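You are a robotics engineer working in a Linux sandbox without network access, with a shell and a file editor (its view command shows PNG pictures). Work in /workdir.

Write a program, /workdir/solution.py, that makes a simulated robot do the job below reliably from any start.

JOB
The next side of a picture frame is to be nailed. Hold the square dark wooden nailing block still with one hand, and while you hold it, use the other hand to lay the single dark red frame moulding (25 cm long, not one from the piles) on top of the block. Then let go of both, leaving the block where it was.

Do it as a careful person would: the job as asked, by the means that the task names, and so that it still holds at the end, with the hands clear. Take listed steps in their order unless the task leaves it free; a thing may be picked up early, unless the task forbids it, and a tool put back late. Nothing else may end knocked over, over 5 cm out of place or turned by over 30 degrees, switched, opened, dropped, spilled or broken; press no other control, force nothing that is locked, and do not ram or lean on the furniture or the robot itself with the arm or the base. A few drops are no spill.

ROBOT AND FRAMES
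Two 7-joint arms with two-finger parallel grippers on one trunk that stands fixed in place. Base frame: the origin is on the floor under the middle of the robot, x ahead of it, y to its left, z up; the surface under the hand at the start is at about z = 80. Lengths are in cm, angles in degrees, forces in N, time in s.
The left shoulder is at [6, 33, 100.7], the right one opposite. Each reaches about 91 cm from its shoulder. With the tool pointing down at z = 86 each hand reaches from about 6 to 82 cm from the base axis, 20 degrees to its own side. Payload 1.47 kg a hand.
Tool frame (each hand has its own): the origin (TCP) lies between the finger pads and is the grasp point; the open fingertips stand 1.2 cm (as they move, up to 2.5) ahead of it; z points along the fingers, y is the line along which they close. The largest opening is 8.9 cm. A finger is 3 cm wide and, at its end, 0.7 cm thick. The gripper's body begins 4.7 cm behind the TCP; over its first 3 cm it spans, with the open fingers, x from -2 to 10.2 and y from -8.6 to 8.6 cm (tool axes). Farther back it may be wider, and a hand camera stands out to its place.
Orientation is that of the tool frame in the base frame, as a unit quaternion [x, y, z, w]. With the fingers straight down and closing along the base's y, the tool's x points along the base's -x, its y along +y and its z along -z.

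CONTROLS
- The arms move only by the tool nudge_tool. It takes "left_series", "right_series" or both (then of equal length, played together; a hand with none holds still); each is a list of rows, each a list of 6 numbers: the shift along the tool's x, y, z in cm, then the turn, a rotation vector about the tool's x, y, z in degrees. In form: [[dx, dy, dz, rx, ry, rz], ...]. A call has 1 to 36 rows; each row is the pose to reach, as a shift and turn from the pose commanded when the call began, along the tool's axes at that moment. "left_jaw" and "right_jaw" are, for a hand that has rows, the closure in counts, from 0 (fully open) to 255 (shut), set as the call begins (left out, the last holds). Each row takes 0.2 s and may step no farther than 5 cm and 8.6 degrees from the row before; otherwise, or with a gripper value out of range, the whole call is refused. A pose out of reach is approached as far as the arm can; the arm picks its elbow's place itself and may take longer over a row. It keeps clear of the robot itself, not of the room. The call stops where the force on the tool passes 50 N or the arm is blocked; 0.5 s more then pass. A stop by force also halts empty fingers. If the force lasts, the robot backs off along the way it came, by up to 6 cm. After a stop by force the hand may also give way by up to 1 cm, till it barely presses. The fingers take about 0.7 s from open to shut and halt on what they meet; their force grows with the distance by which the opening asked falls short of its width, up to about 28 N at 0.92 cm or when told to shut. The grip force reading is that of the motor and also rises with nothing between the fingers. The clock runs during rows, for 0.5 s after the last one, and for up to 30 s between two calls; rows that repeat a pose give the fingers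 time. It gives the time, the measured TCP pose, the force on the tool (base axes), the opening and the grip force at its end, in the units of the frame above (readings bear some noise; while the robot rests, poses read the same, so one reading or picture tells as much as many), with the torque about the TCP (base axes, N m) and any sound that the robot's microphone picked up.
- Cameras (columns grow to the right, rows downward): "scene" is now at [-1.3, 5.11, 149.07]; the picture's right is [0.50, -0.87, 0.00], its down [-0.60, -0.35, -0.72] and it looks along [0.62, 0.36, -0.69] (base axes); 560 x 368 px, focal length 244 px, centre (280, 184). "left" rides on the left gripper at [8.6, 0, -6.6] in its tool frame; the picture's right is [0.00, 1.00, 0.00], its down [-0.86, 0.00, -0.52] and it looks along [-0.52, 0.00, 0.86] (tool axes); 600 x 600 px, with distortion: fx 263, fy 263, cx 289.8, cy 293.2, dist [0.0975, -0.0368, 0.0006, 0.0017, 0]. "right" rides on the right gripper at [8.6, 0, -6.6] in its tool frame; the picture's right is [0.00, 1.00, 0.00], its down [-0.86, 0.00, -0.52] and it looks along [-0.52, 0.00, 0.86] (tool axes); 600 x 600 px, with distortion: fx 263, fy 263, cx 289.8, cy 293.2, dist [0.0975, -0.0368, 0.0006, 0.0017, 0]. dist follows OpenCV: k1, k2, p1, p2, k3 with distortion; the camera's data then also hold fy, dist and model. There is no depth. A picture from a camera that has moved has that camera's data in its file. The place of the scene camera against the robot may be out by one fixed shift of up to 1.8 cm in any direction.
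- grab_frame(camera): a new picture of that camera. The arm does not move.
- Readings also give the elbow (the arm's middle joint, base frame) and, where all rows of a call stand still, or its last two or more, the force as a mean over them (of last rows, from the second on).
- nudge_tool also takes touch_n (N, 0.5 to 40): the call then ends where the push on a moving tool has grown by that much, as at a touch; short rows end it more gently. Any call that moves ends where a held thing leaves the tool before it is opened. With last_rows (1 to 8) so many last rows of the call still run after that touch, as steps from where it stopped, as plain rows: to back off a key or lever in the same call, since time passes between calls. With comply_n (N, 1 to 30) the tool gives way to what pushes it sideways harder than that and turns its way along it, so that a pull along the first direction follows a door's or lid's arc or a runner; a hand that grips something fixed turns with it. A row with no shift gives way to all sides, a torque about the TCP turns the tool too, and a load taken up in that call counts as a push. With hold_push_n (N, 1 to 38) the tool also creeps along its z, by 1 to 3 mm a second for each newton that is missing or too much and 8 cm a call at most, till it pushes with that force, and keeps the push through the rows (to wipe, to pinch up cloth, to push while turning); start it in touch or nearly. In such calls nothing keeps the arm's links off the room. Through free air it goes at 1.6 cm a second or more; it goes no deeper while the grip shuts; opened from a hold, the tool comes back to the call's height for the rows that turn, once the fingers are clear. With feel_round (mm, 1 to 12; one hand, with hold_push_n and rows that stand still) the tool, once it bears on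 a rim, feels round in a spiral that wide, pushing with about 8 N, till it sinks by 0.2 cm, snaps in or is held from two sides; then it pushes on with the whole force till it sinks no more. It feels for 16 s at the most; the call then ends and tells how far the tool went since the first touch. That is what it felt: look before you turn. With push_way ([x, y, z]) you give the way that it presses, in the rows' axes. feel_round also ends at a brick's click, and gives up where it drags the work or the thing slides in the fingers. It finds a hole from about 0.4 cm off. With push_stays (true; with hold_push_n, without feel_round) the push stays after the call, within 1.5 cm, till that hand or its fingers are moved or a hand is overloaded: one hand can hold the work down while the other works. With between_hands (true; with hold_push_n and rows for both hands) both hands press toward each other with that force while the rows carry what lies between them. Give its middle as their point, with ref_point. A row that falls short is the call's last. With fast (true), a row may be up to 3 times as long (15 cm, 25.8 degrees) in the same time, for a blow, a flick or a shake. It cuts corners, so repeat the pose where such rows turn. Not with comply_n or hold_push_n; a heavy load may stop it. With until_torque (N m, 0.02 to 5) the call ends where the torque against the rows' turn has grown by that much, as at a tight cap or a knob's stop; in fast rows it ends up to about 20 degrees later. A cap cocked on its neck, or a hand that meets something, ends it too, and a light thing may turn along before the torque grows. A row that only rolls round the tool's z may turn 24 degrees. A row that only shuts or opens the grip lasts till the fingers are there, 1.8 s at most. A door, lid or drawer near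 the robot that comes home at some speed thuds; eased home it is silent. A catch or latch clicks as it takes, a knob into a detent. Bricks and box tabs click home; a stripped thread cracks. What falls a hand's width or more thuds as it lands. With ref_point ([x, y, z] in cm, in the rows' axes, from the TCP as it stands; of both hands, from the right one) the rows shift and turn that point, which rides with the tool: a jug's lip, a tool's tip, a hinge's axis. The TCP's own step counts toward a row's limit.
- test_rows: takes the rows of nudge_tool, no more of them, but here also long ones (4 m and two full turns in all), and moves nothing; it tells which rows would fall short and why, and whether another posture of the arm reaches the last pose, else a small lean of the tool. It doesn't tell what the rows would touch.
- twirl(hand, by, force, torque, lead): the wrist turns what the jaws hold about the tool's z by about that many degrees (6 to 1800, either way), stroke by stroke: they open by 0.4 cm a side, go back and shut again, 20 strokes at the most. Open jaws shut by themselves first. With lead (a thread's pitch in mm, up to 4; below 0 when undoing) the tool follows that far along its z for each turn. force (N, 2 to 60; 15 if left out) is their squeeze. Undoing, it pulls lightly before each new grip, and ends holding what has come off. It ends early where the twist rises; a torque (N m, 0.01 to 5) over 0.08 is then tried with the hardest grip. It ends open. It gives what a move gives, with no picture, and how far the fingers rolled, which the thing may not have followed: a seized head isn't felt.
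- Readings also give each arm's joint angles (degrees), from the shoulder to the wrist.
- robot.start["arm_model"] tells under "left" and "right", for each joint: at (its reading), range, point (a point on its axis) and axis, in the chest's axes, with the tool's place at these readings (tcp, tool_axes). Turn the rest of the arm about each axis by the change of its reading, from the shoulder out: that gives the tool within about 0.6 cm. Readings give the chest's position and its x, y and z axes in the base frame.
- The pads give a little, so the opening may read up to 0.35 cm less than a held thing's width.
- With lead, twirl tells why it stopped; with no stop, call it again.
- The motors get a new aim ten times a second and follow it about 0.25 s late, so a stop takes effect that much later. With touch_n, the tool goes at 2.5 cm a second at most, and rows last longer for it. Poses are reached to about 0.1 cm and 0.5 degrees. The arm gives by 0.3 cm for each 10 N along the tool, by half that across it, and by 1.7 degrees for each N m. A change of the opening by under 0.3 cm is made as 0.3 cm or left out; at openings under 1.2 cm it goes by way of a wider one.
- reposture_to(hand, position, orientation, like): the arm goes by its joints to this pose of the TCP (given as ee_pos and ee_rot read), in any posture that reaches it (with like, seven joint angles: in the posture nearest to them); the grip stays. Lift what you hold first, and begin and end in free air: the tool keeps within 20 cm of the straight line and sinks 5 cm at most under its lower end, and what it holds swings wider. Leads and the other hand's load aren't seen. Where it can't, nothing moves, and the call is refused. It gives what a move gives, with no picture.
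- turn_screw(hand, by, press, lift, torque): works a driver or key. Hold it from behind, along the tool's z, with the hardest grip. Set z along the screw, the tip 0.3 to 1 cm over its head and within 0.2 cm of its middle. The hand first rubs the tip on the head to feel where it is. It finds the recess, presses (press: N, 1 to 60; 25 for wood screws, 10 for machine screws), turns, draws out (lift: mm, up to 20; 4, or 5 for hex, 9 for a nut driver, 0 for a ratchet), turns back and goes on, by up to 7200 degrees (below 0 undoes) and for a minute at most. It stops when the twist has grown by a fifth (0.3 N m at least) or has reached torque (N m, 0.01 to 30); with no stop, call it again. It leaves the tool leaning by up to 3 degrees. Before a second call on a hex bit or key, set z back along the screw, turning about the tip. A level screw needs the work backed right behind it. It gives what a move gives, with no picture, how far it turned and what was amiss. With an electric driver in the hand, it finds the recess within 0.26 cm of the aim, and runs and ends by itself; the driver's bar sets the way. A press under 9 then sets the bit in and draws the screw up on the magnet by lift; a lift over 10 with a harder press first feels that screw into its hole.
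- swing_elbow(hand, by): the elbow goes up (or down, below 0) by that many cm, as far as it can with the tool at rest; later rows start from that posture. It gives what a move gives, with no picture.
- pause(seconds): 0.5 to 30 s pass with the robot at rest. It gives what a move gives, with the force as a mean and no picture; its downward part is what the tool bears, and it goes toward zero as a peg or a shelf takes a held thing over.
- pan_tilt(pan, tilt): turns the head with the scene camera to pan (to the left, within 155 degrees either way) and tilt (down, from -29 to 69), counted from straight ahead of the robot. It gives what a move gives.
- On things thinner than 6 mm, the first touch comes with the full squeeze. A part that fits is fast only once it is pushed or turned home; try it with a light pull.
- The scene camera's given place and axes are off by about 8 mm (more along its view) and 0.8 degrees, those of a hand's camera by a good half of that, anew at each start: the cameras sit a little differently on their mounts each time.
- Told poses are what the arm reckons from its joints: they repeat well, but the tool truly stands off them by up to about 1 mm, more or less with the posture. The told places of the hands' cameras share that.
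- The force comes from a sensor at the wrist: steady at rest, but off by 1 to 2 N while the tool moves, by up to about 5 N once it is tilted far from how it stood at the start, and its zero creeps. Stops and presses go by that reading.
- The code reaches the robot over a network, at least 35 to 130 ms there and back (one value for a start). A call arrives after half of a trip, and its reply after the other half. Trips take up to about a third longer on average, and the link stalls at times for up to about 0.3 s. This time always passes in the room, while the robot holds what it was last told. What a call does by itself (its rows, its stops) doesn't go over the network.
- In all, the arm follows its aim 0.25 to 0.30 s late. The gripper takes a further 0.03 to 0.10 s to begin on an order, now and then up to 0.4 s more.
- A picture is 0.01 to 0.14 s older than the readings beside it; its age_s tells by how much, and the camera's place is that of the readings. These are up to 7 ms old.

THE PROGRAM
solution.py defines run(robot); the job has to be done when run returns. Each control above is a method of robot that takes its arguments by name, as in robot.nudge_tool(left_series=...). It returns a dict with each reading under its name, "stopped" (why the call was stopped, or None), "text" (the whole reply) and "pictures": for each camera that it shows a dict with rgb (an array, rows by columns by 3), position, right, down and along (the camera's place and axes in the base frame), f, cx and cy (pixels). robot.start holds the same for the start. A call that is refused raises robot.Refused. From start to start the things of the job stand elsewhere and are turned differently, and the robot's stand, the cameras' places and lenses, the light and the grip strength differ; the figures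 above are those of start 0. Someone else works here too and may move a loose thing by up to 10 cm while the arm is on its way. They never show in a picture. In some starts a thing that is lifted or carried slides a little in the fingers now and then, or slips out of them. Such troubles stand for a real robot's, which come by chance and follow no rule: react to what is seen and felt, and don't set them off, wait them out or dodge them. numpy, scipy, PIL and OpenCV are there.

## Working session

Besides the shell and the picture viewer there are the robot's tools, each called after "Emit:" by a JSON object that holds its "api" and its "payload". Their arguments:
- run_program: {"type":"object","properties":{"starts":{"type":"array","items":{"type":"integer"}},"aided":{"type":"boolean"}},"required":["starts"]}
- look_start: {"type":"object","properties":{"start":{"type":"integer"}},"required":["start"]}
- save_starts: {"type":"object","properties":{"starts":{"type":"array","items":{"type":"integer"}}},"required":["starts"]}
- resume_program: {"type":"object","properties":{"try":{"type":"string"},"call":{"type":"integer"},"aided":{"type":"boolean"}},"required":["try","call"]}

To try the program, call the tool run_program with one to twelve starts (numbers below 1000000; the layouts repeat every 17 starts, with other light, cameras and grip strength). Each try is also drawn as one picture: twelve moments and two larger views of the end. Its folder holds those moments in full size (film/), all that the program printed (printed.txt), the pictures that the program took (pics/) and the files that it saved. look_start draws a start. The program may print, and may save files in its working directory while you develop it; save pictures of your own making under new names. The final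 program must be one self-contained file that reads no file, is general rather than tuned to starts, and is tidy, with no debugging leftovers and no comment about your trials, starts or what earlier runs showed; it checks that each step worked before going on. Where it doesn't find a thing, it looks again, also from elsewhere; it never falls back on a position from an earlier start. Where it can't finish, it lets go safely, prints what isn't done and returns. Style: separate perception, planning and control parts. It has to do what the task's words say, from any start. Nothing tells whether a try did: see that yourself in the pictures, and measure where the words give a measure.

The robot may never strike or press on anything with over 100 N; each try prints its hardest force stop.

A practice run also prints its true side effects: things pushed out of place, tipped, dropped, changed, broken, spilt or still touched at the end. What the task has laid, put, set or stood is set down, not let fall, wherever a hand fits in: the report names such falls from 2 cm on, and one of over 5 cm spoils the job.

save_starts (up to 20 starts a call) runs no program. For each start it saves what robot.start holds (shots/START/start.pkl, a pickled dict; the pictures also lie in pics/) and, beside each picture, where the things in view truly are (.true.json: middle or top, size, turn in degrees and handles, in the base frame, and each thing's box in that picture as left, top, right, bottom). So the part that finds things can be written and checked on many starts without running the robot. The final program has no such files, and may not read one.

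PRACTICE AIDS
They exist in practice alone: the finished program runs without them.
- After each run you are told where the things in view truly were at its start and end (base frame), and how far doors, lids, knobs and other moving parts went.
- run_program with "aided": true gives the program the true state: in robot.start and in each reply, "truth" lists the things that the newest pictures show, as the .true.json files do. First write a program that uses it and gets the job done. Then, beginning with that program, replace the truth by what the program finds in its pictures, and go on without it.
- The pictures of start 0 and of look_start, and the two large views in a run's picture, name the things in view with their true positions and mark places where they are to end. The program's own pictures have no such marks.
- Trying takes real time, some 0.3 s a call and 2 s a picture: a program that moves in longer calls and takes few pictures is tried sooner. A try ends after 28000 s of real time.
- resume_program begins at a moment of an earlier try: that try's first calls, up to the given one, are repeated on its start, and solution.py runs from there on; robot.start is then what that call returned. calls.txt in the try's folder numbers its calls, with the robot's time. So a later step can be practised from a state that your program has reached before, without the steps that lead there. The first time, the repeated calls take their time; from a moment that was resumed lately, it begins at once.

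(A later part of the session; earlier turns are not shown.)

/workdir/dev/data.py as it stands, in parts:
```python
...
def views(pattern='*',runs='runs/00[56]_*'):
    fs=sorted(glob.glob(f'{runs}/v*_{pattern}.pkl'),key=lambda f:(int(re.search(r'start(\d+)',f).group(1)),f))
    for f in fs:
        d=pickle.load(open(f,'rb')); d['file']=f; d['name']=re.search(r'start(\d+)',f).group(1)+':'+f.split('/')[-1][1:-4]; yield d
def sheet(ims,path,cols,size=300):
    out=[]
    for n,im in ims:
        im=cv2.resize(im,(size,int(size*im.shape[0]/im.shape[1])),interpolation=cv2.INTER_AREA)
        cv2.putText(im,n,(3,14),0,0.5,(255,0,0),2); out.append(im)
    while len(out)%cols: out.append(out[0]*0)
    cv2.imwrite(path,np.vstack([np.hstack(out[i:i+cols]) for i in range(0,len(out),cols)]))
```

```bash
cd /workdir; cat src/20_plan*
```

```text
# ----------------------------------------------------------------------------- planning

PITCH_COSTS = {30: 0.0, 40: 0.5, 50: 1.5, 15: 2.0, 0: 3.0}
TIP_CLEARANCE = 0.25
HOLD_INSET = 3.0
HOVER = 10.0
CARRY_LIFT = 2.5
LOOK_HEIGHT = 29.0
DRAG_LENGTH = 5.0
TOP_MIDDLE = np.array([LIP_WIDTH / 2, 0.0])
TOP_HALF = BLOCK_HALF - TOP_MIDDLE


def shortfall(value, wanted):
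    return np.maximum(wanted - value, 0.0)


def pitch_cost(pitches):
    return np.array([PITCH_COSTS[pitch] for pitch in pitches])


@dataclass(frozen=True)
class ArmShape:
    """Reach of one arm, and spheres that cover its hand and wrist."""
    shoulder: np.ndarray

    @property
    def side(self):
        return np.sign(self.shoulder[1])

    def outward(self, xy):
        return bearing(np.asarray(xy)[..., :2] - self.shoulder[:2])

    def wrist(self, poses):
        along = tool_axes(poses)[..., 2]
        neck = poses[..., :3] - TCP_TO_WRIST * along
        across = self.shoulder - neck
        across -= along * np.sum(across * along, axis=-1, keepdims=True)
        return neck + WRIST_OFFSET * across / np.linalg.norm(across, axis=-1, keepdims=True)

    def reach_cost(self, poses):
        """Zero for poses well in reach, infinite for those out of it."""
        wrist = self.wrist(poses)
        stretch = np.linalg.norm(wrist - self.shoulder, axis=-1)
        roll = np.abs(poses[..., 3] - self.outward(wrist))
        cost = (0.4 * shortfall(ARM_LENGTH - stretch, 3.5) ** 2
                + 0.05 * shortfall(stretch, 28.0) ** 2 + (roll / 100) ** 4)
        return np.where((stretch < ARM_LENGTH - 0.5) & (stretch > 18) & (roll < 155), cost, np.inf)

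    def spheres(self, poses, opening, load=None):
        """Centres and radii. With load, they also cover a moulding whose middle is that far ahead."""
        finger, knuckle = opening / 2 + 0.3, 3.5 + 0.3 * opening
        local = np.array([
            [0, finger, 0.5, 1.8], [0, -finger, 0.5, 1.8],
            [0, knuckle, -6, 2.5], [0, -knuckle, -6, 2.5],
            [8, 0, -7, 3], [5, 0, -12, 3],
            [0, 0, -10, 5], [0, 0, -15, 5], [0, 0, -21, 5], [0, 0, -27, 5.5]])
        centres = poses[..., None, :3] + np.einsum("...ij,kj->...ki", tool_axes(poses), local[:, :3])
        wrist = self.wrist(poses)[..., None, :]
        inward = self.shoulder - wrist
        forearm = wrist + 8 * inward / np.linalg.norm(inward, axis=-1, keepdims=True)
        centres, radii = [centres, wrist, forearm], [*local[:, 3], 6.0, 5.5]
        if load is not None:
            stations = load + np.linspace(-11.5, 11.5, 9)[:, None]
            level = tool_axes(poses * [1, 1, 1, 1, 0])[..., None, :, 0]
            centres.append(poses[..., None, :3] + stations * level - [0, 0, 2])
            radii += [1.8] * len(stations)
        return np.concatenate(centres, axis=-2), np.array(radii)

    def poses_on(self, xy, surface, yaw, pitch, opening):
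        """Poses with the lowest finger corner on a surface, wound as little as their yaw allows."""
        outward = self.outward(xy)
        columns = np.broadcast_arrays(xy[..., 0], xy[..., 1], surface + tip_depth(opening, pitch),
                                      outward + wrap(yaw - outward), pitch)
        return np.stack(columns, axis=-1)


def gap_between(first, second):
    """Smallest gap between two sets of spheres, for each pose of the first."""
    apart = np.linalg.norm(first[0][..., :, None, :] - second[0], axis=-1)
    return (apart - first[1][:, None] - second[1]).min(axis=(-2, -1))


def gap_cost(gap):
    return np.where(gap > 0.5, 0.5 * shortfall(gap, 5.0) ** 2, np.inf)


@dataclass(frozen=True)
class Surroundings:
    """What a moving hand has to keep clear of: the other hand and bulky things on the bench."""
    shape: ArmShape
    other_hand: tuple
    gap_to_things: callable

    def cost(self, poses, opening, load=None):
        spheres = self.shape.spheres(poses, opening, load)
        return (self.shape.reach_cost(poses) + gap_cost(gap_between(spheres, self.other_hand))
                + 0.5 * shortfall(self.gap_to_things(*spheres), 4.0) ** 2)

    def descent_cost(self, pose, opening):
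        return self.cost(interpolate([raised(pose, HOVER + 2.5), pose], 2.5, 10.0), opening).max()

    def route(self, start, end, opening, load=None):
        """The clearest of a few ways between two poses, and its cost."""
        def blend(place, turn):
            between = start + (end - start) * [place, place, 0, turn, turn]
            return raised(between, max(end[2] - start[2], 0))

        ways = [[end], *([blend(place, turn), end] for place, turn in product((0, 1), repeat=2))]
        for place, back, aside in product((0.25, 0.5), (0, 8, 16), (0, -7, 7)):
            detour = [-back, aside, 0, 0, 0]
            ways.append([blend(place, 0) + detour, blend(place, 1) + detour, end])
        costs = []
        for way in ways:
            poses = interpolate([start, *way], 3.0, 10.0)
            cost = self.cost(poses, opening, load)
            costs.append(cost.max() + 0.01 * cost.sum() + 0.03 * len(poses))
        return ways[int(np.argmin(costs))], min(costs)


def plan_look(around, xy):
    """A pose high over the bench from which the hand's camera sees the place well."""
    back, aside, pitch = grid_of(np.arange(10, 46, 4), np.arange(0, 31, 5), (30, 45)).T
    poses = np.column_stack(np.broadcast_arrays(
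        np.maximum(xy[0] - back, 36.0), xy[1] + around.shape.side * aside, TABLE_Z + LOOK_HEIGHT, 0, pitch))
    cost = ((back - 14) / 8) ** 2 + (aside / 8) ** 2 + (pitch - 30) / 10 + around.cost(poses, FULL_OPENING + 4)
    if not np.isfinite(cost).any():
        raise Trouble("there is no pose to look from")
    return poses[np.argmin(cost)]


def lay_options(shape, block):
    """Poses that lay the moulding flat on the block's top, clear of its lip, and their costs."""
    shifts = np.arange(-4.5, 4.6, 1.5)
    grid = grid_of(shifts, shifts, np.arange(0, 360, 10), PITCH_COSTS)
    shift, turn, pitch = grid[:, :2], grid[:, 2], grid[:, 3]
    extent = np.abs(heading(turn)) * STRIP_HALF[0] + np.abs(heading(turn + 90)) * STRIP_HALF[1]
    lip_gap = TOP_HALF[0] + shift[:, 0] - extent[:, 0]
    overhang = np.maximum(np.abs(shift) + extent - TOP_HALF, 0).max(axis=1)
    poses = shape.poses_on(block.to_base(TOP_MIDDLE + shift), block.base + BLOCK_HEIGHT + TIP_CLEARANCE,
                           block.yaw + turn, pitch, STRIP_WIDTH)
    cost = (0.15 * np.sum(shift ** 2, axis=1) + 0.5 * overhang ** 2 + shortfall(lip_gap, 2.0) ** 2
            + pitch_cost(pitch) + shape.reach_cost(raised(poses, CARRY_LIFT)))
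    usable = np.isfinite(cost) & (lip_gap > 0.8)
    if not usable.any():
        raise Trouble("the block's top is out of reach")
    return poses[usable], cost[usable]


def plan_hold(holder, layer, block, strip):
    """The pose that presses on the block and leaves the other hand the most room."""
    lays, lay_cost = lay_options(layer, block)
    good = np.argsort(lay_cost)[:250]
    laying, lay_cost = layer.spheres(lays[good], WIDE_OPENING, load=0.0), lay_cost[good]
    turns, pitches = grid_of((0, 180), PITCH_COSTS).T
    grasps = layer.poses_on(strip.xy, strip.base, strip.yaw + turns, pitches, STRIP_WIDTH)
    taking, take_cost = layer.spheres(grasps, FULL_OPENING), layer.reach_cost(grasps) + pitch_cost(pitches)
    best, best_cost = None, np.inf
    for spot, turn, pitch in product(grid_of((-1, 0, 1), (-1, 0, 1)), (0, -25, 25), (30, 40, 50)):
        xy = block.to_base(TOP_MIDDLE + spot * (TOP_HALF - HOLD_INSET))
        pose = holder.poses_on(xy, block.base + BLOCK_HEIGHT, holder.outward(xy) + turn, pitch, 0)
        cost = (holder.reach_cost(np.array([pose, raised(pose, HOVER)])).max()
                + abs(turn) / 50 + (pitch - 30) / 30)
        if cost < best_cost and strip.distance_from(STRIP_HALF, xy) > 4.0:
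            holding = holder.spheres(pose, 0)
            gap = gap_between(laying, holding)
            cost += (np.min(lay_cost + gap_cost(gap) - 0.1 * np.minimum(gap, 8))
                     + np.min(take_cost + gap_cost(gap_between(taking, holding))))
            if cost < best_cost:
                best, best_cost = pose, cost
    if best is None:
        raise Trouble("there is no place to hold the block that leaves room for the other hand")
    return best


def plan_grip(strip, block):
    """How far from its middle to take the moulding and how wide to open; None if the block is in the way."""
    if strip.base > block.base + BLOCK_HEIGHT - 0.01:
        return 0.0, WIDE_OPENING
    for shift, opening in product((0, -2, 2, -4, 4, -6, 6), (WIDE_OPENING, NARROW_OPENING)):
        outside = opening / 2 + FINGER_THICKNESS
        fingers = strip.to_base(grid_of(shift + np.linspace(-2.6, 2.6, 5), (-outside, outside)))
        if block.distance_from(BLOCK_HALF, fingers).min() > 0.4:
            return shift, opening
    return None


def plan_drag(around, strip, block):
    """A pose with the shut fingers on the moulding, and the slide that draws it away from the block."""
    away = strip.axes()[1] * -np.sign(strip.to_local(block.xy)[1])
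    turns, pitches = grid_of((0, 180), PITCH_COSTS).T
    poses = around.shape.poses_on(strip.xy + 0.3 * away, strip.base + STRIP_HEIGHT, strip.yaw + turns, pitches, 0)
    costs = pitch_cost(pitches) + [around.descent_cost(pose, 0) for pose in poses]
    if not np.isfinite(costs).any():
        raise Trouble("the moulding lies too close to the block and cannot be reached")
    return poses[np.argmin(costs)], DRAG_LENGTH * away


@dataclass(frozen=True)
class Transfer:
    """How the moulding gets onto the block; load is how far ahead of the fingers its middle is."""
    grasp: np.ndarray
    opening: float
    load: float
    carry: list
    lay: np.ndarray


def plan_transfer(around, strip, block, shift, opening):
    """Grasp, way and laying pose, pitched so that the moulding comes down level."""
    centred, lay_cost = lay_options(around.shape, block)
    underside = strip.place(np.array([[shift, 0.0, 0.0]]))[0]
    tips = max(underside[2] - 0.4, block.base + TIP_CLEARANCE) if strip.slope else underside[2] + TIP_CLEARANCE
    options = []
    for pitch, (turn, sense) in product(PITCH_COSTS, ((0, 1), (180, -1))):
        grasp = around.shape.poses_on(underside[:2], tips, strip.yaw + turn, pitch + sense * strip.slope, STRIP_WIDTH)
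        load, alike = -sense * shift, centred[:, 4] == pitch
        lays = centred[alike]
        lays[:, :2] -= load * heading(lays[:, 3])
        costs = (lay_cost[alike] + around.cost(lays, WIDE_OPENING, load) + np.abs(lays[:, 3] - grasp[3]) / 120
                 + around.descent_cost(grasp, FULL_OPENING))
        if np.isfinite(costs).any():
            options.append((costs.min(), grasp, load, lays[np.argmin(costs)]))
    best, best_cost = None, np.inf
    for cost, grasp, load, lay in sorted(options, key=lambda option: option[0]):
        if cost < best_cost:
            above = raised(lay, CARRY_LIFT)
            lifted = np.array([*grasp[:2], above[2], grasp[3], lay[4]])
            way, way_cost = around.route(lifted, above, STRIP_WIDTH, load)
            if cost + way_cost < best_cost:
                best, best_cost = Transfer(grasp, opening, load, [lifted, *way], lay), cost + way_cost
    if best is None:
        raise Trouble("there is no clear way to take the moulding and lay it on the block")
    return best


def is_on_top(xy, block, margin):
    """Whether a place lies over the block's flat top, by a margin."""
    return bool(np.all(np.abs(block.to_local(xy) - TOP_MIDDLE) < TOP_HALF - margin))
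```

```bash
cd /workdir; cat src/30_ctrl* src/40_job*
```

```text
# ----------------------------------------------------------------------------- control

MAX_ROWS = 36


class Link:
    """The robot and its newest readings."""

    def __init__(self, robot):
        self.robot, self.readings = robot, robot.start

    def nudge(self, **arguments):
        try:
            self.readings = self.robot.nudge_tool(**arguments)
        except self.robot.Refused as refusal:
            raise Trouble(f"a move was refused: {refusal}") from None
        return self.readings["stopped"]


class Arm:
    def __init__(self, link, name):
        self.link, self.name = link, name
        joint = link.robot.start["arm_model"][name]["point"][0]
        self.shape = ArmShape(np.add(link.readings["chest position"], joint))

    def read(self, key):
        return np.array(self.link.readings[f"{self.name}_{key}"], float)

    def picture(self):
        return self.link.robot.grab_frame(camera=self.name)["pictures"][self.name]

    @property
    def position(self):
        return self.read("ee_pos")

    @property
    def opening(self):
        return float(self.read("gripper_width"))

    @property
    def axes(self):
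        return Rotation.from_quat(self.read("ee_rot")).as_matrix()

    @property
    def pose(self):
        """The measured pose, its yaw counted the way the last joint is wound."""
        position, axes = self.position, self.axes
        yaw = np.degrees(np.arctan2(axes[0, 1], -axes[1, 1]))
        wound = self.shape.outward(position) + self.shape.side * self.read("joint angles")[6]
        pitch = np.degrees(np.arctan2(axes[2, 0], -axes[2, 2]))
        return np.array([*position, wound + wrap(yaw - wound), pitch])

    @property
    def tip_level(self):
        return self.position[2] - tip_depth(self.opening, self.pose[4])

    @property
    def upward_force(self):
        return self.read("wrist_force")[2]

    def spheres(self):
        return self.shape.spheres(self.pose, self.opening)

    def send(self, rows, opening=None, **options):
        if opening is not None:
            options[f"{self.name}_jaw"] = int(round(255 * (1 - opening / FULL_OPENING)))
        return self.link.nudge(**{f"{self.name}_series": rows}, **options)

    def follow(self, way, step, turn, **options):
        """Runs along the waypoints; tells why the arm stopped early, or None."""
        poses = interpolate([self.pose, *way], step, turn)
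        for part in np.array_split(poses, -(-len(poses) // MAX_ROWS)):
            axes = self.axes
            shifts = (part[:, :3] - self.position) @ axes
            turns = Rotation.from_matrix(axes.T @ tool_axes(part)).as_rotvec(degrees=True)
            stopped = self.send(np.hstack([shifts, turns]).tolist(), **options)
            if stopped:
                return stopped
        return None

    def is_at(self, pose):
        error = self.pose - pose
        return np.linalg.norm(error[:3]) < 0.6 and np.linalg.norm(error[3:]) < 2.5

    def move(self, *way, step=3.5, turn=7.0, **options):
        """Goes through free air and checks that the hand has arrived."""
        stopped = self.follow(way, step, turn, **options)
        if not stopped and not self.is_at(way[-1]):
            stopped = self.follow(way[-1:], step, turn)
        if stopped or not self.is_at(way[-1]):
            raise Trouble(f"the {self.name} hand did not arrive: {stopped or 'it fell short'}")

    def rise_to(self, level):
        """Lifts the fingertips straight up to a level, as far as the arm reaches."""
        if self.tip_level < level - 0.2:
            self.follow([raised(self.pose, level - self.tip_level)], 1.0, 2.0)

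    def lower(self, pose, force):
        """Goes slowly towards the pose; tells whether the move ended before it, as at a touch."""
        return self.follow([pose], 0.4, 2.0, touch_n=force) is not None

    def set_opening(self, opening):
        self.send([[0.0] * 6] * 4, opening=opening)

    def press(self, force, slide=(0.0, 0.0), **options):
        """Presses straight down, sliding over the surface meanwhile if told to."""
        rows = np.outer(np.linspace(0, 1, 10), [*([*slide, 0.0] @ self.axes), 0, 0, 0])
        self.send(rows.tolist(), hold_push_n=force, push_way=(-self.axes[2]).tolist(), **options)


# ----------------------------------------------------------------------------- the job

ROUNDS, TRIES = 3, 6
HOLD_FORCE, DRAG_FORCE = 12.0, 6.0
TRAVEL_LEVEL = BLOCK_HEIGHT + STRIP_HEIGHT + 1.2
SEARCH_PLACES = np.array([(62.0, 26.0), (82.0, 18.0), (50.0, 16.0), (64.0, 40.0)])


class Job:
    """The steps of the job; each one checks its own outcome and raises Trouble if it is bad."""

    def __init__(self, robot):
        link = Link(robot)
        self.arms = Arm(link, "left"), Arm(link, "right")
        self.partner = dict(zip(self.arms, self.arms[::-1]))
        self.cameras = {arm: Camera(arm, self.partner[arm]) for arm in self.arms}
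        self.heights = HeightMap()
        self.holder = self.layer = None
        self.block = self.strip = None
        self.idle_force = None
        self.under_way = None

    # Getting about and looking

    def around(self, arm):
        return Surroundings(arm.shape, self.partner[arm].spheres(), self.heights.gaps(self.block, self.strip))

    def travel(self, arm, goal):
        """Lifts an empty hand out of the work, opens it and takes it along the clearest way."""
        arm.rise_to(TABLE_Z + TRAVEL_LEVEL)
        if not arm.is_at(goal) or arm.opening < FULL_OPENING - 0.2:
            way, _ = self.around(arm).route(arm.pose, goal, FULL_OPENING)
            arm.move(*way, opening=FULL_OPENING)

    def park(self, arm):
        self.travel(arm, plan_look(self.around(arm), SEARCH_PLACES[0] * [1, arm.shape.side]))

    def look_at(self, arm, xy):
        self.travel(arm, plan_look(self.around(arm), xy))
        view = self.cameras[arm].look()
        self.heights.add(view)
        return view

    def search(self, arms, name, find, likely=None):
        """Looks at the likely place, then at one place after another, till the thing is found."""
        rounds = [[(arm, place * [1, arm.shape.side]) for arm in arms] for place in SEARCH_PLACES]
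        if likely is not None:
            rounds.insert(0, [(arms[0], likely)])
        for looks in rounds:
            found = best_of([find(self.look_at(arm, place)) for arm, place in looks])
            if found:
                return found
        raise Trouble(f"the {name} was not found")

    def search_strip(self):
        def find(view):
            return best_of([find_strip(view, self.block, self.strip), find_strip(view, self.block)])

        self.strip = self.search([self.layer], "moulding", find, self.strip.xy)

    def survey(self):
        """Finds both things; the hand on the moulding's side is to lay it."""
        arms = sorted(self.arms, key=lambda arm: abs(arm.position[1]))
        self.block = self.search(arms, "block", find_block)
        self.strip = self.search(arms, "moulding", lambda view: find_strip(view, self.block))
        if self.layer is None:
            self.layer = max(arms, key=lambda arm: arm.shape.side * (self.strip.xy[1] - self.block.xy[1]))
            self.holder = self.partner[self.layer]
        self.park(self.layer)
        self.block = self.search([self.holder], "block", find_block, self.block.xy)
        print(f"The block is at {self.block}, the moulding at {self.strip}.")

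    # Holding the block

    def hold_block(self):
        holder = self.holder
        pose = plan_hold(holder.shape, self.layer.shape, self.block, self.strip)
        self.travel(holder, raised(pose, HOVER))
        holder.move(raised(pose, 2.5), opening=0)
        holder.set_opening(0)
        self.idle_force = holder.upward_force
        touched = holder.lower(raised(pose, -1.3), 3.0)
        excess = holder.position[2] - pose[2]
        if not touched or excess > 1.2:
            raise Trouble("the fingers did not meet the block's top")
        if abs(excess) > 0.3:
            self.block = replace(self.block, base=self.block.base + excess)
        holder.press(HOLD_FORCE, push_stays=True)
        self.check_hold()
        view = self.look_at(self.layer, (2 * self.block.xy + self.strip.xy) / 3)
        self.block = find_block(view, self.block) or self.block
        if not is_on_top(holder.position[:2], self.block, 1.0):
            raise Trouble("the block is no longer where the fingers were aimed")
        print(f"The {holder.name} hand holds the block.")

    def check_hold(self):
        """Makes sure that the fingers bear on the block's top, pressing anew if they do not."""
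        def is_pressing():
            return self.holder.upward_force - self.idle_force > HOLD_FORCE / 2

        if not is_pressing():
            self.holder.press(HOLD_FORCE, push_stays=True)
        if not is_pressing() or abs(self.holder.tip_level - self.block.base - BLOCK_HEIGHT) > 1.2:
            raise Trouble("the block is not held")

    # Laying the moulding

    def lay_moulding(self):
        for _ in range(TRIES):
            try:
                self.check_hold()
                self.search_strip()
                transfer = self.straddle()
                self.carry(transfer)
                self.set_down(transfer)
                self.search_strip()
                if is_on_top(self.strip.xy, self.block, 3.5):
                    return
                raise Miss("the moulding does not lie well on the block")
            except Miss as miss:
                print(f"Trying again: {miss}.")
        raise Trouble("the moulding could not be laid on the block")

    def look_closely(self):
        return find_strip(self.cameras[self.layer].look(), self.block, self.strip)

    def hover(self):
        """Brings the hand over the moulding, following it if it has moved, and gives the plan."""
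        for _ in range(TRIES):
            grip = plan_grip(self.strip, self.block)
            if grip is None:
                self.drag_clear()
                raise Miss("the moulding had to be drawn away from the block first")
            transfer = plan_transfer(self.around(self.layer), self.strip, self.block, *grip)
            self.travel(self.layer, raised(transfer.grasp, HOVER))
            planned, seen = self.strip, self.look_closely()
            if seen is None:
                break
            self.strip = seen
            if seen.is_near(planned, 0.6, 3.0):
                return transfer
        raise Miss("the moulding is not under the hand")

    def straddle(self):
        """Lowers the open fingers either side of the moulding and sees that it is still there."""
        layer, transfer = self.layer, self.hover()
        layer.move(raised(transfer.grasp, 3.5), opening=transfer.opening)
        layer.lower(transfer.grasp, 4.0)
        if layer.position[2] > transfer.grasp[2] + 0.4:
            raise Miss("the fingers met something on their way down")
        seen = self.look_closely()
        if not (seen and seen.is_near(self.strip, 2.0, 10.0)):
            raise Miss("the moulding is not between the fingers")
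        return transfer

    def drag_clear(self):
        """Draws the moulding away from the block with the fingertips, to make room for a grip."""
        layer = self.layer
        pose, slide = plan_drag(self.around(layer), self.strip, self.block)
        self.travel(layer, raised(pose, HOVER))
        layer.move(raised(pose, 3.0), opening=0)
        layer.set_opening(0)
        if layer.lower(raised(pose, -1.2), 3.0):
            layer.press(DRAG_FORCE, slide)

    def is_gripping(self):
        return 1.0 < self.layer.opening < STRIP_WIDTH + 1.0

    def check_grip(self, failure):
        if not self.is_gripping():
            self.under_way = None
            self.strip = replace(self.strip, xy=self.layer.position[:2])
            self.layer.set_opening(max(self.layer.opening + 1.0, NARROW_OPENING))
            raise Miss(failure)

    def carry(self, transfer):
        self.layer.set_opening(0)
        self.check_grip("the fingers did not get hold of the moulding")
        self.under_way = transfer
        try:
            self.layer.move(transfer.carry[0], step=1.5, turn=4.0)
            self.layer.move(*transfer.carry[1:], step=2.0, turn=6.0)
        finally:
            self.check_grip("the moulding slipped out of the fingers")

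    def set_down(self, transfer):
        """Lowers the moulding till the held block bears it, and only then lets go of it."""
        layer = self.layer
        self.check_hold()
        for force in (5.0, 10.0):
            touched = layer.lower(raised(transfer.lay, -0.9), force)
            self.check_grip("the moulding slipped out of the fingers")
            excess = layer.position[2] - transfer.lay[2]
            if excess < 0.8:
                break
        if not touched or excess > 1.6:
            raise Trouble("the moulding did not come down on the block's top")
        self.check_hold()
        layer.set_opening(NARROW_OPENING)
        self.under_way = None
        middle = transfer.lay[:2] + transfer.load * heading(transfer.lay[3])
        self.strip = Thing(middle, transfer.lay[3], self.block.base + BLOCK_HEIGHT)

    # Ending

    def finish(self):
        """Lets go of the block and looks at the result with both hands clear."""
        self.park(self.holder)
        held = self.block
        self.block = self.search([self.layer], "block", lambda view: find_block(view, held), held.xy)
        self.search_strip()
        if not is_on_top(self.strip.xy, self.block, 2.5):
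            raise Trouble("the moulding has not stayed on the block")
        if self.block.is_near(held, 2.5, 10.0):
            print(f"Done: the moulding lies on the block at {self.strip}.")
        else:
            print(f"The moulding lies on the block, but the block has shifted to {self.block}.")

    def let_go_safely(self):
        """Sets a carried moulding down, if possible where it came from, and lifts both hands clear."""
        layer, transfer = self.layer, self.under_way
        if transfer:
            with suppress(Trouble):
                layer.rise_to(self.block.base + BLOCK_HEIGHT + CARRY_LIFT)
                way, _ = self.around(layer).route(layer.pose, transfer.carry[0], STRIP_WIDTH, transfer.load)
                layer.move(*way, step=2.0, turn=6.0)
            with suppress(Trouble):
                layer.lower(raised(layer.pose, self.block.base - layer.tip_level), 5.0)
                layer.set_opening(NARROW_OPENING)
            self.under_way = None
        for arm in sorted(self.arms, key=lambda arm: arm is self.holder):
            with suppress(Trouble):
                self.park(arm)


def run(robot):
    job = Job(robot)
    for _ in range(ROUNDS):
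        try:
            job.survey()
            job.hold_block()
            job.lay_moulding()
            job.finish()
            return
        except Trouble as trouble:
            print(f"Trouble: {trouble}.")
            job.let_go_safely()
    print("Not done: the moulding has not been laid on the held block.")
```

```bash
cd /workdir; for f in logwrap.py edge.py slip.py evalp.py data.py; do echo "=== $f"; cat dev/$f; done; ls runs/009_start0 runs/010_start118 runs/008_start115 runs/007_start115| head -150
```

```text
=== logwrap.py


import pickle, time
_T={}; _n=[0]; _log=[None]
def LOG(*a):
    if _log[0] is None: _log[0]=open('log.txt','w',buffering=1)
    print(*a,file=_log[0])
def _upd(r):
    for t in r.get('truth',[]) or []:
        if 'centre' in t: _T[t['name']]=t
def _picture(self):
    import sys
    r=self.link.robot.grab_frame(camera=self.name); _upd(r); _n[0]+=1
    f=sys._getframe(); tag=[]
    while f:
        if f.f_code.co_name in ('survey','hold_block','search_strip','hover','straddle','finish','drag_clear'): tag.append(f.f_code.co_name.replace('_',''))
        f=f.f_back
    tag=tag[0] if tag else 'x'
    pickle.dump({'pic':r['pictures'][self.name],'cam':self.name,'truth':dict(_T),'read':{k:v for k,v in self.link.readings.items() if k not in('pictures','truth')}},open(f'v{_n[0]:02d}_{tag}.pkl','wb'))
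    LOG('PIC',_n[0],tag,self.name,'t',self.link.readings['time'],self.pose.round(1),*[(k[:7],t['centre'],t['yaw'],t['tilt']) for k,t in _T.items() if k[:7] in('nailing','twenty-')])
    return r['pictures'][self.name]
Arm.picture=_picture
def _wrapf(name,fmt):
    g=globals()[name]
    def w(*a,**k):
        t=time.process_time(); r=g(*a,**k); LOG(' ',name,fmt(r,a),f'{time.process_time()-t:.2f}s'); return r
    globals()[name]=w
_wrapf('find_block',lambda r,a:r and f'{r} s={r.score:.2f}'); _wrapf('find_strip',lambda r,a:r and f'{r} s={r.score:.2f} slope={r.slope:.0f}')
_wrapf('mounting_error',lambda r,a:(r[0].round(2),round(float(r[1]),2))); _wrapf('plan_hold',lambda r,a:r.round(1))
_wrapf('plan_transfer',lambda r,a:(r.grasp.round(1).tolist(),r.opening,r.load,np.round(r.carry,1).tolist(),r.lay.round(1).tolist()))
_send=Arm.send
def _s(self,rows,opening=None,**o):
    r=_send(self,rows,opening,**o); R=self.link.readings
    if r or o or opening is not None: LOG('   send',self.name,len(rows),opening,{k:v for k,v in o.items() if k!='push_way'},'->',r,self.pose.round(2),'w',self.opening,'F',R['left_wrist_force'],R['right_wrist_force'])
    if 'reach' in R['text']: LOG('   TEXT',[l for l in R['text'].split('\n') if 'reach' in l])
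    return r
Arm.send=_s
=== edge.py

def mld():
    t=_T['twenty-five centimetre red frame moulding']; return Thing(np.array(t['centre'][:2]),t['yaw'],t['foot_top_z'][0])
def blk():
    t=_T['nailing block']; return Thing(np.array(t['centre'][:2]),t['yaw']-90,80.)
def show(tag): print(tag,_T['twenty-five centimetre red frame moulding'])
def run(robot):
    robot.start.setdefault('arm_model',{'left':{'point':[[6,33,0]]},'right':{'point':[[6,-33,0]]}})
    job=Job(robot); L=job.arms[0]
    L.picture(); show('a')
    for way in (1,1,1,1):
        m=mld(); g=L.shape.poses_on(m.xy,80.25,-56.+wrap(m.yaw+56,180),30,3.0)
        L.move(raised(g,10),opening=FULL_OPENING); L.picture()
        side=heading(g[3]+90)
        for s in (-8,8):
            p=raised(g,12); p[:2]+=s*side; L.move(p); L.picture()
        L.move(raised(g,10)); top=_T['twenty-five centimetre red frame moulding']['foot_top_z'][1]
        if top>82.5:
            p=L.shape.poses_on(m.xy,82.1,g[3],30,FULL_OPENING); L.move(p); L.picture()
            q=p.copy(); q[:2]+=way*6.5*side; L.move(q,step=0.5); L.move(raised(q,8))
        else:
            p=L.shape.poses_on(m.xy-heading(g[3])*0,top,g[3],0,0); L.move(raised(p,3),opening=0); L.set_opening(0); L.lower(raised(p,-1),3); print('touch',L.pose-p)
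            L.press(5,way*4*side); print('pressed',L.pose-p); L.move(raised(L.pose,8))
        L.move(raised(g,20),opening=FULL_OPENING); L.picture(); show('after')
=== slip.py

GENTLE=True
MN='twenty-five centimetre red frame moulding'
def mld():
    t=_T[MN]; return Thing(np.array(t['centre'][:2]),t['yaw'],t['foot_top_z'][0])
def run(robot):
    job=Job(robot); L=job.arms[0]; job.park(job.arms[1]); job.park(L); L.picture()
    out=[]
    for k in range(24):
      try:
        for j in range(3):
            m=mld(); g=L.shape.poses_on(m.xy,80.25,wrap(m.yaw,180),30,3.0)
            L.move(raised(g,10),opening=FULL_OPENING); L.move(raised(g,3.5),opening=6.5); L.lower(g,4); L.picture()
            if mld().is_near(m,1,5): break
            L.move(raised(g,10))
        w=3.0 if abs(_T[MN]['tilt']-90)>30 else 1.8
        L.set_opening(w-0.5 if GENTLE else 0); w0=L.opening; f=L.read('grasp_force')
        goal=np.array([62,34 if k%2 else 22,g[2]+5.5,-20 if k%2 else 20,30])
        st=L.follow([raised(g,5.5)],1.5,4) or L.follow([goal],2,6)
        if st: 
            w1=L.opening; L.set_opening(5); L.move(raised(L.pose,8)); L.picture(); out.append(f"SLIP{_T[MN]['tilt']}({w0},{f},{w1})")
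        else:
            L.move(raised(goal,-3)); L.lower(raised(goal,-6.4),5); L.set_opening(5); L.move(raised(L.pose,8)); L.picture(); out.append(f"ok{_T[MN]['tilt']}")
      except Trouble as e: out.append(str(e)); break
    print(*out)
=== evalp.py
import sys,time,json; sys.path.insert(0,'dev')
from data import *
exec(''.join(open(f'src/{n}.py').read() for n in ('00_head','10_see','20_plan','30_ctrl')))
class FL:
    def __init__(s,read):
        s.readings=read; s.robot=s; s.start={'arm_model':{'left':{'point':[[6,33,0]]},'right':{'point':[[6,-33,0]]}}}
DIRS=np.array([d for d in product((-1,0,1),repeat=3) if any(d)],float); DIRS/=np.linalg.norm(DIRS,axis=1)[:,None]
CAL={}; USE=[True]; BIAS=np.zeros(3)
def cal(d):
    if 'file' not in d or not USE[0]: return np.zeros(3)
    key=(d['file'].rsplit('/',1)[0],d['cam'])
    if key not in CAL:
        e=next(views('lookM' if d['cam']=='left' else 'lookB',key[0])); a=Arm(FL(e['read']),e['cam'])
        CAL[key]=mounting_error(View(e['pic']),a.read('ee_pos'),a.axes,a.opening)
    return CAL[key][0]-BIAS
def mkview(d):
    l=FL(d['read']); a=Arm(l,d['cam']); o=Arm(l,'left' if d['cam']=='right' else 'right')
    parts=[a.read('ee_pos')+p@a.axes.T for p in own_hand_parts(a.opening)]
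    parts+=[c+DIRS*(r+0.8) for c,r in zip(*o.spheres())]
    return View(d['pic'],parts,a.axes@cal(d))
def tr(d):
    T=d['truth']; t=T['nailing block']; b=Thing(np.array(t['centre'][:2]),t['yaw']-90,80.)
    t=T['twenty-five centimetre red frame moulding']; return b,Thing(np.array(t['centre'][:2]),t['yaw'],t['foot_top_z'][0])
def starts(rng=range(17)):
    for i in rng:
        s=pickle.load(open(f'shots/{i}/start.pkl','rb')); T={}
        for c in ('scene','left','right'):
            for t in json.load(open(f'shots/{i}/pics/000_{c}.true.json'))['things']:
                if 'centre' in t: T[t['name']]=t
        for c in ('left','right'): yield dict(pic=s['pictures'][c],cam=c,truth=T,read=s,name=f'{i}:start{c[0].upper()}')
def draw(v,things):
    im=np.nan_to_num(np.exp(v.colour)-10).clip(0,255).astype(np.uint8)[:,:,::-1].copy()
    for m,t in things:
        if t is not None: cv2.polylines(im,[cv2.convexHull(v.project(t.place(m.corners))[0].astype(np.int32))],True,(0,255,0),1)
    return im
def ev(ds,kind,near,tag,show=None):
    R=[];bad=[];t0=time.time()
    for d in ds:
        v=mkview(d); b,m=tr(d)
        if kind=='b': f=find_block(v,replace(b,xy=b.xy+[6,-4],yaw=b.yaw+180) if near==1 else b if near==2 else None); t=b
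        else: f=find_strip(v,b,replace(m,xy=m.xy+[3,-2]) if near else None); t=m
        if show is not None: show.append((d['name'],draw(v,[(BLOCK if kind=='b' else STRIP,f)])))
        if f is None: bad.append(d['name']+' none'); continue
        e=f.xy-t.xy; ey=wrap(f.yaw-t.yaw,360 if kind=='b' else 180)
        if np.linalg.norm(e)>1.5 or abs(ey)>4: bad.append(f"{d['name']} e={e.round(1)} {ey:.0f} s={f.score:.2f}")
        else: R.append([*e,ey,f.score])
    R=np.array(R).reshape(-1,4); n=len(R)+len(bad)
    print(f'{tag} {kind} n={n} t={(time.time()-t0)/max(n,1):.2f}', *(['mean',R.mean(0).round(2),'sd',R[:,:3].std(0).round(2),'max',np.abs(R[:,:3]).max(0).round(2),'minscore',R[:,3].min().round(2)] if len(R) else []),bad,flush=True)
if __name__=='__main__':
    for tag,kind,near in (('lookB','b',0),('hoverB','b',1),('held','b',1),('aboveR','b',1),('laidR','b',1),('end','b',1),('lookM','m',0),('hoverM','m',1),('around','m',1),('laid','m',1),('end','m',1)):
        ev(views(tag),kind,near,tag)
    ev([d for d in starts() if d['cam']=='right'],'b',0,'start'); ev([d for d in starts() if d['cam']=='left'],'m',0,'start')
=== data.py
import pickle,glob,re,cv2,numpy as np
def views(pattern='*',runs='runs/00[56]_*'):
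    fs=sorted(glob.glob(f'{runs}/v*_{pattern}.pkl'),key=lambda f:(int(re.search(r'start(\d+)',f).group(1)),f))
    for f in fs:
        d=pickle.load(open(f,'rb')); d['file']=f; d['name']=re.search(r'start(\d+)',f).group(1)+':'+f.split('/')[-1][1:-4]; yield d
def sheet(ims,path,cols,size=300):
    out=[]
    for n,im in ims:
        im=cv2.resize(im,(size,int(size*im.shape[0]/im.shape[1])),interpolation=cv2.INTER_AREA)
        cv2.putText(im,n,(3,14),0,0.5,(255,0,0),2); out.append(im)
    while len(out)%cols: out.append(out[0]*0)
    cv2.imwrite(path,np.vstack([np.hstack(out[i:i+cols]) for i in range(0,len(out),cols)]))
runs/007_start115:
calls.txt
film
film.png
log.txt
pics
printed.txt
solution.py
v01_survey.pkl
v02_survey.pkl
v03_survey.pkl
v04_survey.pkl
v05_survey.pkl
v06_holdblock.pkl
v07_searchstrip.pkl
v08_hover.pkl
v09_straddle.pkl
v10_searchstrip.pkl
v11_hover.pkl
v12_hover.pkl
v13_straddle.pkl
v14_searchstrip.pkl
v15_searchstrip.pkl
v16_hover.pkl
v17_searchstrip.pkl
v18_searchstrip.pkl
v19_survey.pkl
v20_survey.pkl
v21_survey.pkl
v22_survey.pkl
v23_survey.pkl
v24_survey.pkl
v25_survey.pkl
v26_survey.pkl
v27_survey.pkl
v28_survey.pkl

runs/008_start115:
calls.txt
film
film.png
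log.txt
pics
printed.txt
solution.py
v01_x.pkl
v02_x.pkl
v03_x.pkl
v04_x.pkl
v05_x.pkl
v06_x.pkl
v07_x.pkl
v08_x.pkl
v09_x.pkl
v10_x.pkl
v11_x.pkl
v12_x.pkl
v13_x.pkl
v14_x.pkl
v15_x.pkl
v16_x.pkl
v17_x.pkl
v18_x.pkl

runs/009_start0:
calls.txt
film
film.png
log.txt
pics
printed.txt
solution.py
v01_x.pkl
v02_x.pkl
v03_x.pkl
v04_x.pkl
v05_x.pkl
v06_x.pkl
v07_x.pkl
v08_x.pkl
v09_x.pkl
v10_x.pkl
v11_x.pkl
v12_x.pkl
v13_x.pkl
v14_x.pkl
v15_x.pkl
v16_x.pkl
v17_x.pkl
v18_x.pkl
v19_x.pkl
v20_x.pkl
v21_x.pkl
v22_x.pkl
v23_x.pkl
v24_x.pkl
v25_x.pkl
v26_x.pkl
v27_x.pkl
v28_x.pkl
v29_x.pkl
v30_x.pkl

runs/010_start118:
calls.txt
film
film.png
log.txt
pics
printed.txt
solution.py
v01_x.pkl
v02_x.pkl
v03_x.pkl
v04_x.pkl
v05_x.pkl
v06_x.pkl
v07_x.pkl
v08_x.pkl
v09_x.pkl
v10_x.pkl
v11_x.pkl
v12_x.pkl
v13_x.pkl
v14_x.pkl
v15_x.pkl
v16_x.pkl
v17_x.pkl
v18_x.pkl
v19_x.pkl
v20_x.pkl
v21_x.pkl
v22_x.pkl
v23_x.pkl
v24_x.pkl
v25_x.pkl
v26_x.pkl
v27_x.pkl
v28_x.pkl
v29_x.pkl
v30_x.pkl
v31_x.pkl
v32_x.pkl
v33_x.pkl
v34_x.pkl
v35_x.pkl
v36_x.pkl
v37_x.pkl
v38_x.pkl
v39_x.pkl
```

```bash
cd /workdir; cat > dev/t1.py <<'E'
import sys; sys.path.insert(0,'dev')
from data import *
ims=[]
for r in ('runs/008_start115','runs/009_start0','runs/010_start118'):
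    for d in views('*',r):
        t=d['truth'].get('twenty-five centimetre red frame moulding')
        print(r[5:8],d['name'],np.round(d['read']['left_ee_pos'],0),t and (t['centre'],t['yaw'],t['tilt']))
E
python3 dev/t1.py | head -90; cat runs/008_start115/printed.txt | cut -c1-400
```

```text
008 115:01_x [ 51.  25. 109.] ([67.2, 26.2, 81.5], 124.0, 90)
008 115:02_x [67. 26. 93.] ([67.2, 26.2, 81.5], 124.0, 90)
008 115:03_x [60. 22. 95.] ([67.2, 26.2, 81.5], 124.0, 90)
008 115:04_x [74. 31. 95.] ([67.2, 26.2, 81.5], 124.0, 90)
008 115:05_x [67. 26. 84.] ([67.2, 26.2, 81.5], 124.0, 90)
008 115:06_x [ 67.  26. 103.] ([69.7, 27.7, 81.5], 119.0, 90)
008 115:07_x [70. 28. 93.] ([69.7, 27.7, 81.5], 119.0, 90)
008 115:08_x [63. 24. 95.] ([69.7, 27.7, 81.5], 119.0, 90)
008 115:09_x [77. 32. 95.] ([69.7, 27.7, 81.5], 119.0, 90)
008 115:10_x [70. 28. 84.] ([69.7, 27.7, 81.5], 119.0, 90)
008 115:11_x [ 70.  28. 103.] ([72.3, 29.2, 81.5], 117.0, 90)
008 115:12_x [72. 29. 93.] ([72.3, 29.2, 81.5], 117.0, 90)
008 115:13_x [65. 26. 95.] ([72.3, 29.2, 81.5], 117.0, 90)
008 115:14_x [79. 33. 95.] ([72.3, 29.2, 81.5], 117.0, 90)
008 115:15_x [72. 29. 84.] ([72.3, 29.2, 81.5], 117.0, 90)
008 115:16_x [ 72.  29. 103.] ([75.0, 30.5, 81.5], 116.0, 90)
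008 115:17_x [75. 30. 93.] ([75.0, 30.5, 81.5], 116.0, 90)
008 115:18_x [68. 27. 95.] ([75.0, 30.5, 81.5], 116.0, 90)
009 0:01_x [ 48.  26. 109.] ([54.0, 37.9, 80.9], -87.0, 0)
009 0:02_x [54. 38. 83.] ([53.3, 43.0, 80.9], -87.0, 0)
009 0:03_x [53. 43. 83.] ([53.3, 43.0, 80.9], -87.0, 0)
009 0:04_x [62. 22. 91.] ([62.0, 22.0, 80.9], 20.0, 0)
009 0:05_x [62. 22. 83.] ([62.0, 22.0, 80.9], 20.0, 0)
009 0:06_x [62. 34. 91.] ([62.1, 34.1, 80.9], -20.0, 0)
009 0:07_x [62. 34. 83.] ([62.1, 34.1, 80.9], -20.0, 0)
009 0:08_x [62. 26. 97.] ([62.0, 29.7, 80.9], -7.0, 0)
009 0:09_x [62. 30. 83.] ([62.0, 29.7, 80.9], -7.0, 0)
009 0:10_x [62. 34. 93.] ([63.0, 36.0, 80.9], -20.0, 0)
009 0:11_x [63. 36. 83.] ([63.0, 36.0, 80.9], -20.0, 0)
009 0:12_x [63. 36. 97.] ([62.8, 35.3, 80.9], -21.0, 0)
009 0:13_x [63. 35. 83.] ([62.8, 35.3, 80.9], -21.0, 0)
009 0:14_x [63. 35. 97.] ([61.6, 32.6, 81.5], -22.0, 90)
009 0:15_x [62. 33. 83.] ([61.6, 32.6, 81.5], -22.0, 90)
009 0:16_x [62. 22. 91.] ([62.0, 22.0, 81.5], 20.0, 90)
009 0:17_x [62. 22. 83.] ([62.0, 22.0, 81.5], 20.0, 90)
009 0:18_x [62. 34. 91.] ([62.0, 34.0, 81.5], -20.0, 90)
009 0:19_x [62. 34. 83.] ([62.0, 34.0, 81.5], -20.0, 90)
009 0:20_x [62. 22. 91.] ([62.0, 22.1, 81.5], 20.0, 90)
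009 0:21_x [62. 22. 83.] ([62.0, 22.1, 81.5], 20.0, 90)
009 0:22_x [62. 34. 91.] ([62.0, 34.1, 81.5], -20.0, 90)
009 0:23_x [62. 34. 83.] ([62.0, 34.1, 81.5], -20.0, 90)
009 0:24_x [62. 34. 97.] ([62.2, 34.2, 81.5], -23.0, 90)
009 0:25_x [62. 34. 83.] ([62.2, 34.2, 81.5], -23.0, 90)
009 0:26_x [62. 34. 97.] ([62.3, 34.2, 81.5], -25.0, 90)
009 0:27_x [62. 34. 83.] ([62.3, 34.2, 81.5], -25.0, 90)
009 0:28_x [62. 22. 91.] ([62.0, 22.0, 81.5], 20.0, 90)
009 0:29_x [62. 22. 83.] ([62.0, 22.0, 81.5], 20.0, 90)
009 0:30_x [62. 22. 97.] ([61.5, 23.2, 81.5], 22.0, 90)
010 118:01_x [ 48.  26. 109.] ([62.9, 34.1, 80.9], 177.0, 0)
010 118:02_x [63. 34. 83.] ([62.9, 34.1, 80.9], 177.0, 0)
010 118:03_x [62. 22. 97.] ([62.0, 24.5, 80.9], -166.0, 0)
010 118:04_x [62. 25. 83.] ([62.0, 24.5, 80.9], -166.0, 0)
010 118:05_x [62. 24. 97.] ([62.1, 24.8, 80.9], -163.0, 0)
010 118:06_x [62. 25. 83.] ([62.1, 24.8, 80.9], -163.0, 0)
010 118:07_x [62. 22. 91.] ([62.0, 22.0, 80.9], -160.0, 0)
010 118:08_x [62. 22. 83.] ([62.0, 22.0, 80.9], -160.0, 0)
010 118:09_x [62. 34. 91.] ([62.1, 34.1, 80.9], 160.0, 0)
010 118:10_x [62. 34. 83.] ([62.1, 34.1, 80.9], 160.0, 0)
010 118:11_x [62. 34. 97.] ([62.6, 35.0, 80.9], 159.0, 0)
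010 118:12_x [63. 35. 83.] ([62.6, 35.0, 80.9], 159.0, 0)
010 118:13_x [63. 35. 97.] ([62.6, 35.2, 80.9], 160.0, 0)
010 118:14_x [63. 35. 83.] ([62.6, 35.2, 80.9], 160.0, 0)
010 118:15_x [63. 35. 97.] ([63.0, 35.5, 80.9], 166.0, 0)
010 118:16_x [63. 35. 83.] ([63.0, 35.5, 80.9], 166.0, 0)
010 118:17_x [62. 34. 91.] ([62.1, 34.0, 80.9], 160.0, 0)
010 118:18_x [62. 34. 83.] ([62.1, 34.0, 80.9], 160.0, 0)
010 118:19_x [62. 22. 91.] ([62.0, 22.0, 80.9], -160.0, 0)
010 118:20_x [62. 22. 83.] ([62.0, 22.0, 80.9], -160.0, 0)
010 118:21_x [62. 22. 97.] ([62.1, 21.9, 80.9], -163.0, 0)
010 118:22_x [62. 22. 83.] ([62.1, 21.9, 80.9], -163.0, 0)
010 118:23_x [62. 22. 91.] ([62.1, 22.1, 80.9], -160.0, 0)
010 118:24_x [62. 22. 83.] ([62.1, 22.1, 80.9], -160.0, 0)
010 118:25_x [62. 34. 92.] ([62.0, 34.0, 80.9], 160.0, 0)
010 118:26_x [62. 34. 83.] ([62.0, 34.0, 80.9], 160.0, 0)
010 118:27_x [62. 34. 97.] ([62.6, 34.7, 80.9], 165.0, 0)
010 118:28_x [63. 35. 83.] ([62.6, 34.7, 80.9], 165.0, 0)
010 118:29_x [63. 35. 97.] ([62.3, 34.4, 80.9], 160.0, 0)
010 118:30_x [62. 34. 83.] ([62.3, 34.4, 80.9], 160.0, 0)
010 118:31_x [62. 26. 97.] ([62.3, 28.2, 80.9], 170.0, 0)
010 118:32_x [62. 28. 83.] ([62.3, 28.2, 80.9], 170.0, 0)
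010 118:33_x [62. 34. 97.] ([62.8, 33.8, 81.5], 164.0, 90)
010 118:34_x [63. 34. 83.] ([62.8, 33.8, 81.5], 164.0, 90)
010 118:35_x [62. 22. 91.] ([62.1, 22.0, 81.5], -160.0, 90)
010 118:36_x [62. 22. 83.] ([62.1, 22.0, 81.5], -160.0, 90)
010 118:37_x [62. 22. 96.] ([62.2, 21.4, 81.5], -158.0, 90)
010 118:38_x [62. 21. 83.] ([62.2, 21.4, 81.5], -158.0, 90)
010 118:39_x [62. 21. 97.] ([62.6, 20.7, 81.5], -158.0, 90)
010 118:40_x [63. 21. 83.] ([62.6, 20.7, 81.5], -158.0, 90)
010 118:41_x [62. 34. 91.] ([62.1, 34.0, 81.5], 160.0, 90)
010 118:42_x [62. 34. 83.] ([62.1, 34.0, 81.5], 160.0, 90)
a {'name': 'twenty-five centimetre red frame moulding', 'centre': [67.2, 26.2, 81.5], 'size': [25.1, 3.0, 1.8], 'yaw': 124.0, 'tilt': 90, 'foot_top_z': [80.0, 83.0]}
after {'name': 'twenty-five centimetre red frame moulding', 'centre': [69.7, 27.7, 81.5], 'size': [25.1, 3.0, 1.8], 'yaw': 119.0, 'tilt': 90, 'foot_top_z': [80.0, 83.0]}
after {'name': 'twenty-five centimetre red frame moulding', 'centre': [72.3, 29.2, 81.5], 'size': [25.1, 3.0, 1.8], 'yaw': 117.0, 'tilt': 90, 'foot_top_z': [80.0, 83.0]}
after {'name': 'twenty-five centimetre red frame moulding', 'centre': [75.0, 30.5, 81.5], 'size': [25.1, 3.0, 1.8], 'yaw': 116.0, 'tilt': 90, 'foot_top_z': [80.0, 83.0]}
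Traceback (most recent call last):
  File "solution.py", line 1104, in run
    p=raised(g,12); p[:2]+=s*side; L.move(p); L.picture()
                                   ~~~~~~^^^
  File "solution.py", line 784, in move
    raise Trouble(f"the {self.name} hand did not arrive: {stopped or 'it fell short'}")
<run_path>.Trouble: the left hand did not arrive: it fell short
```

View /workdir/start0/pics/000_scene.png

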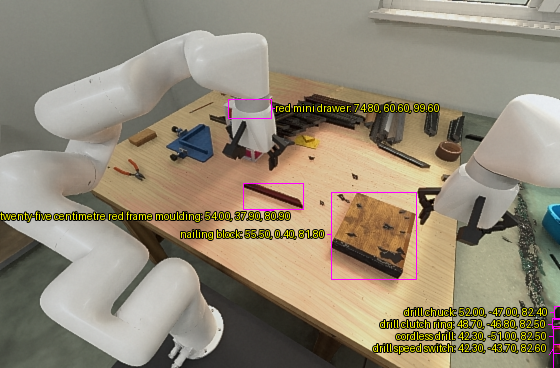

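```bash
cd /workdir; cat > dev/t1.py <<'E'
import sys; sys.path.insert(0,'dev')
from data import *
ims=[]
for r,ks in (('runs/008_start115',(1,2,3,4)),('runs/009_start0',(14,15)),('runs/010_start118',(33,35))):
    for d in views('*',r):
        if int(d['name'].split(':')[1][:2]) in ks: ims.append((d['name'],np.ascontiguousarray(d['pic']['rgb'][:,:,::-1])))
sheet(ims,'dev/v.png',4,450)
E
python3 dev/t1.py
```

```text
(no output)
```

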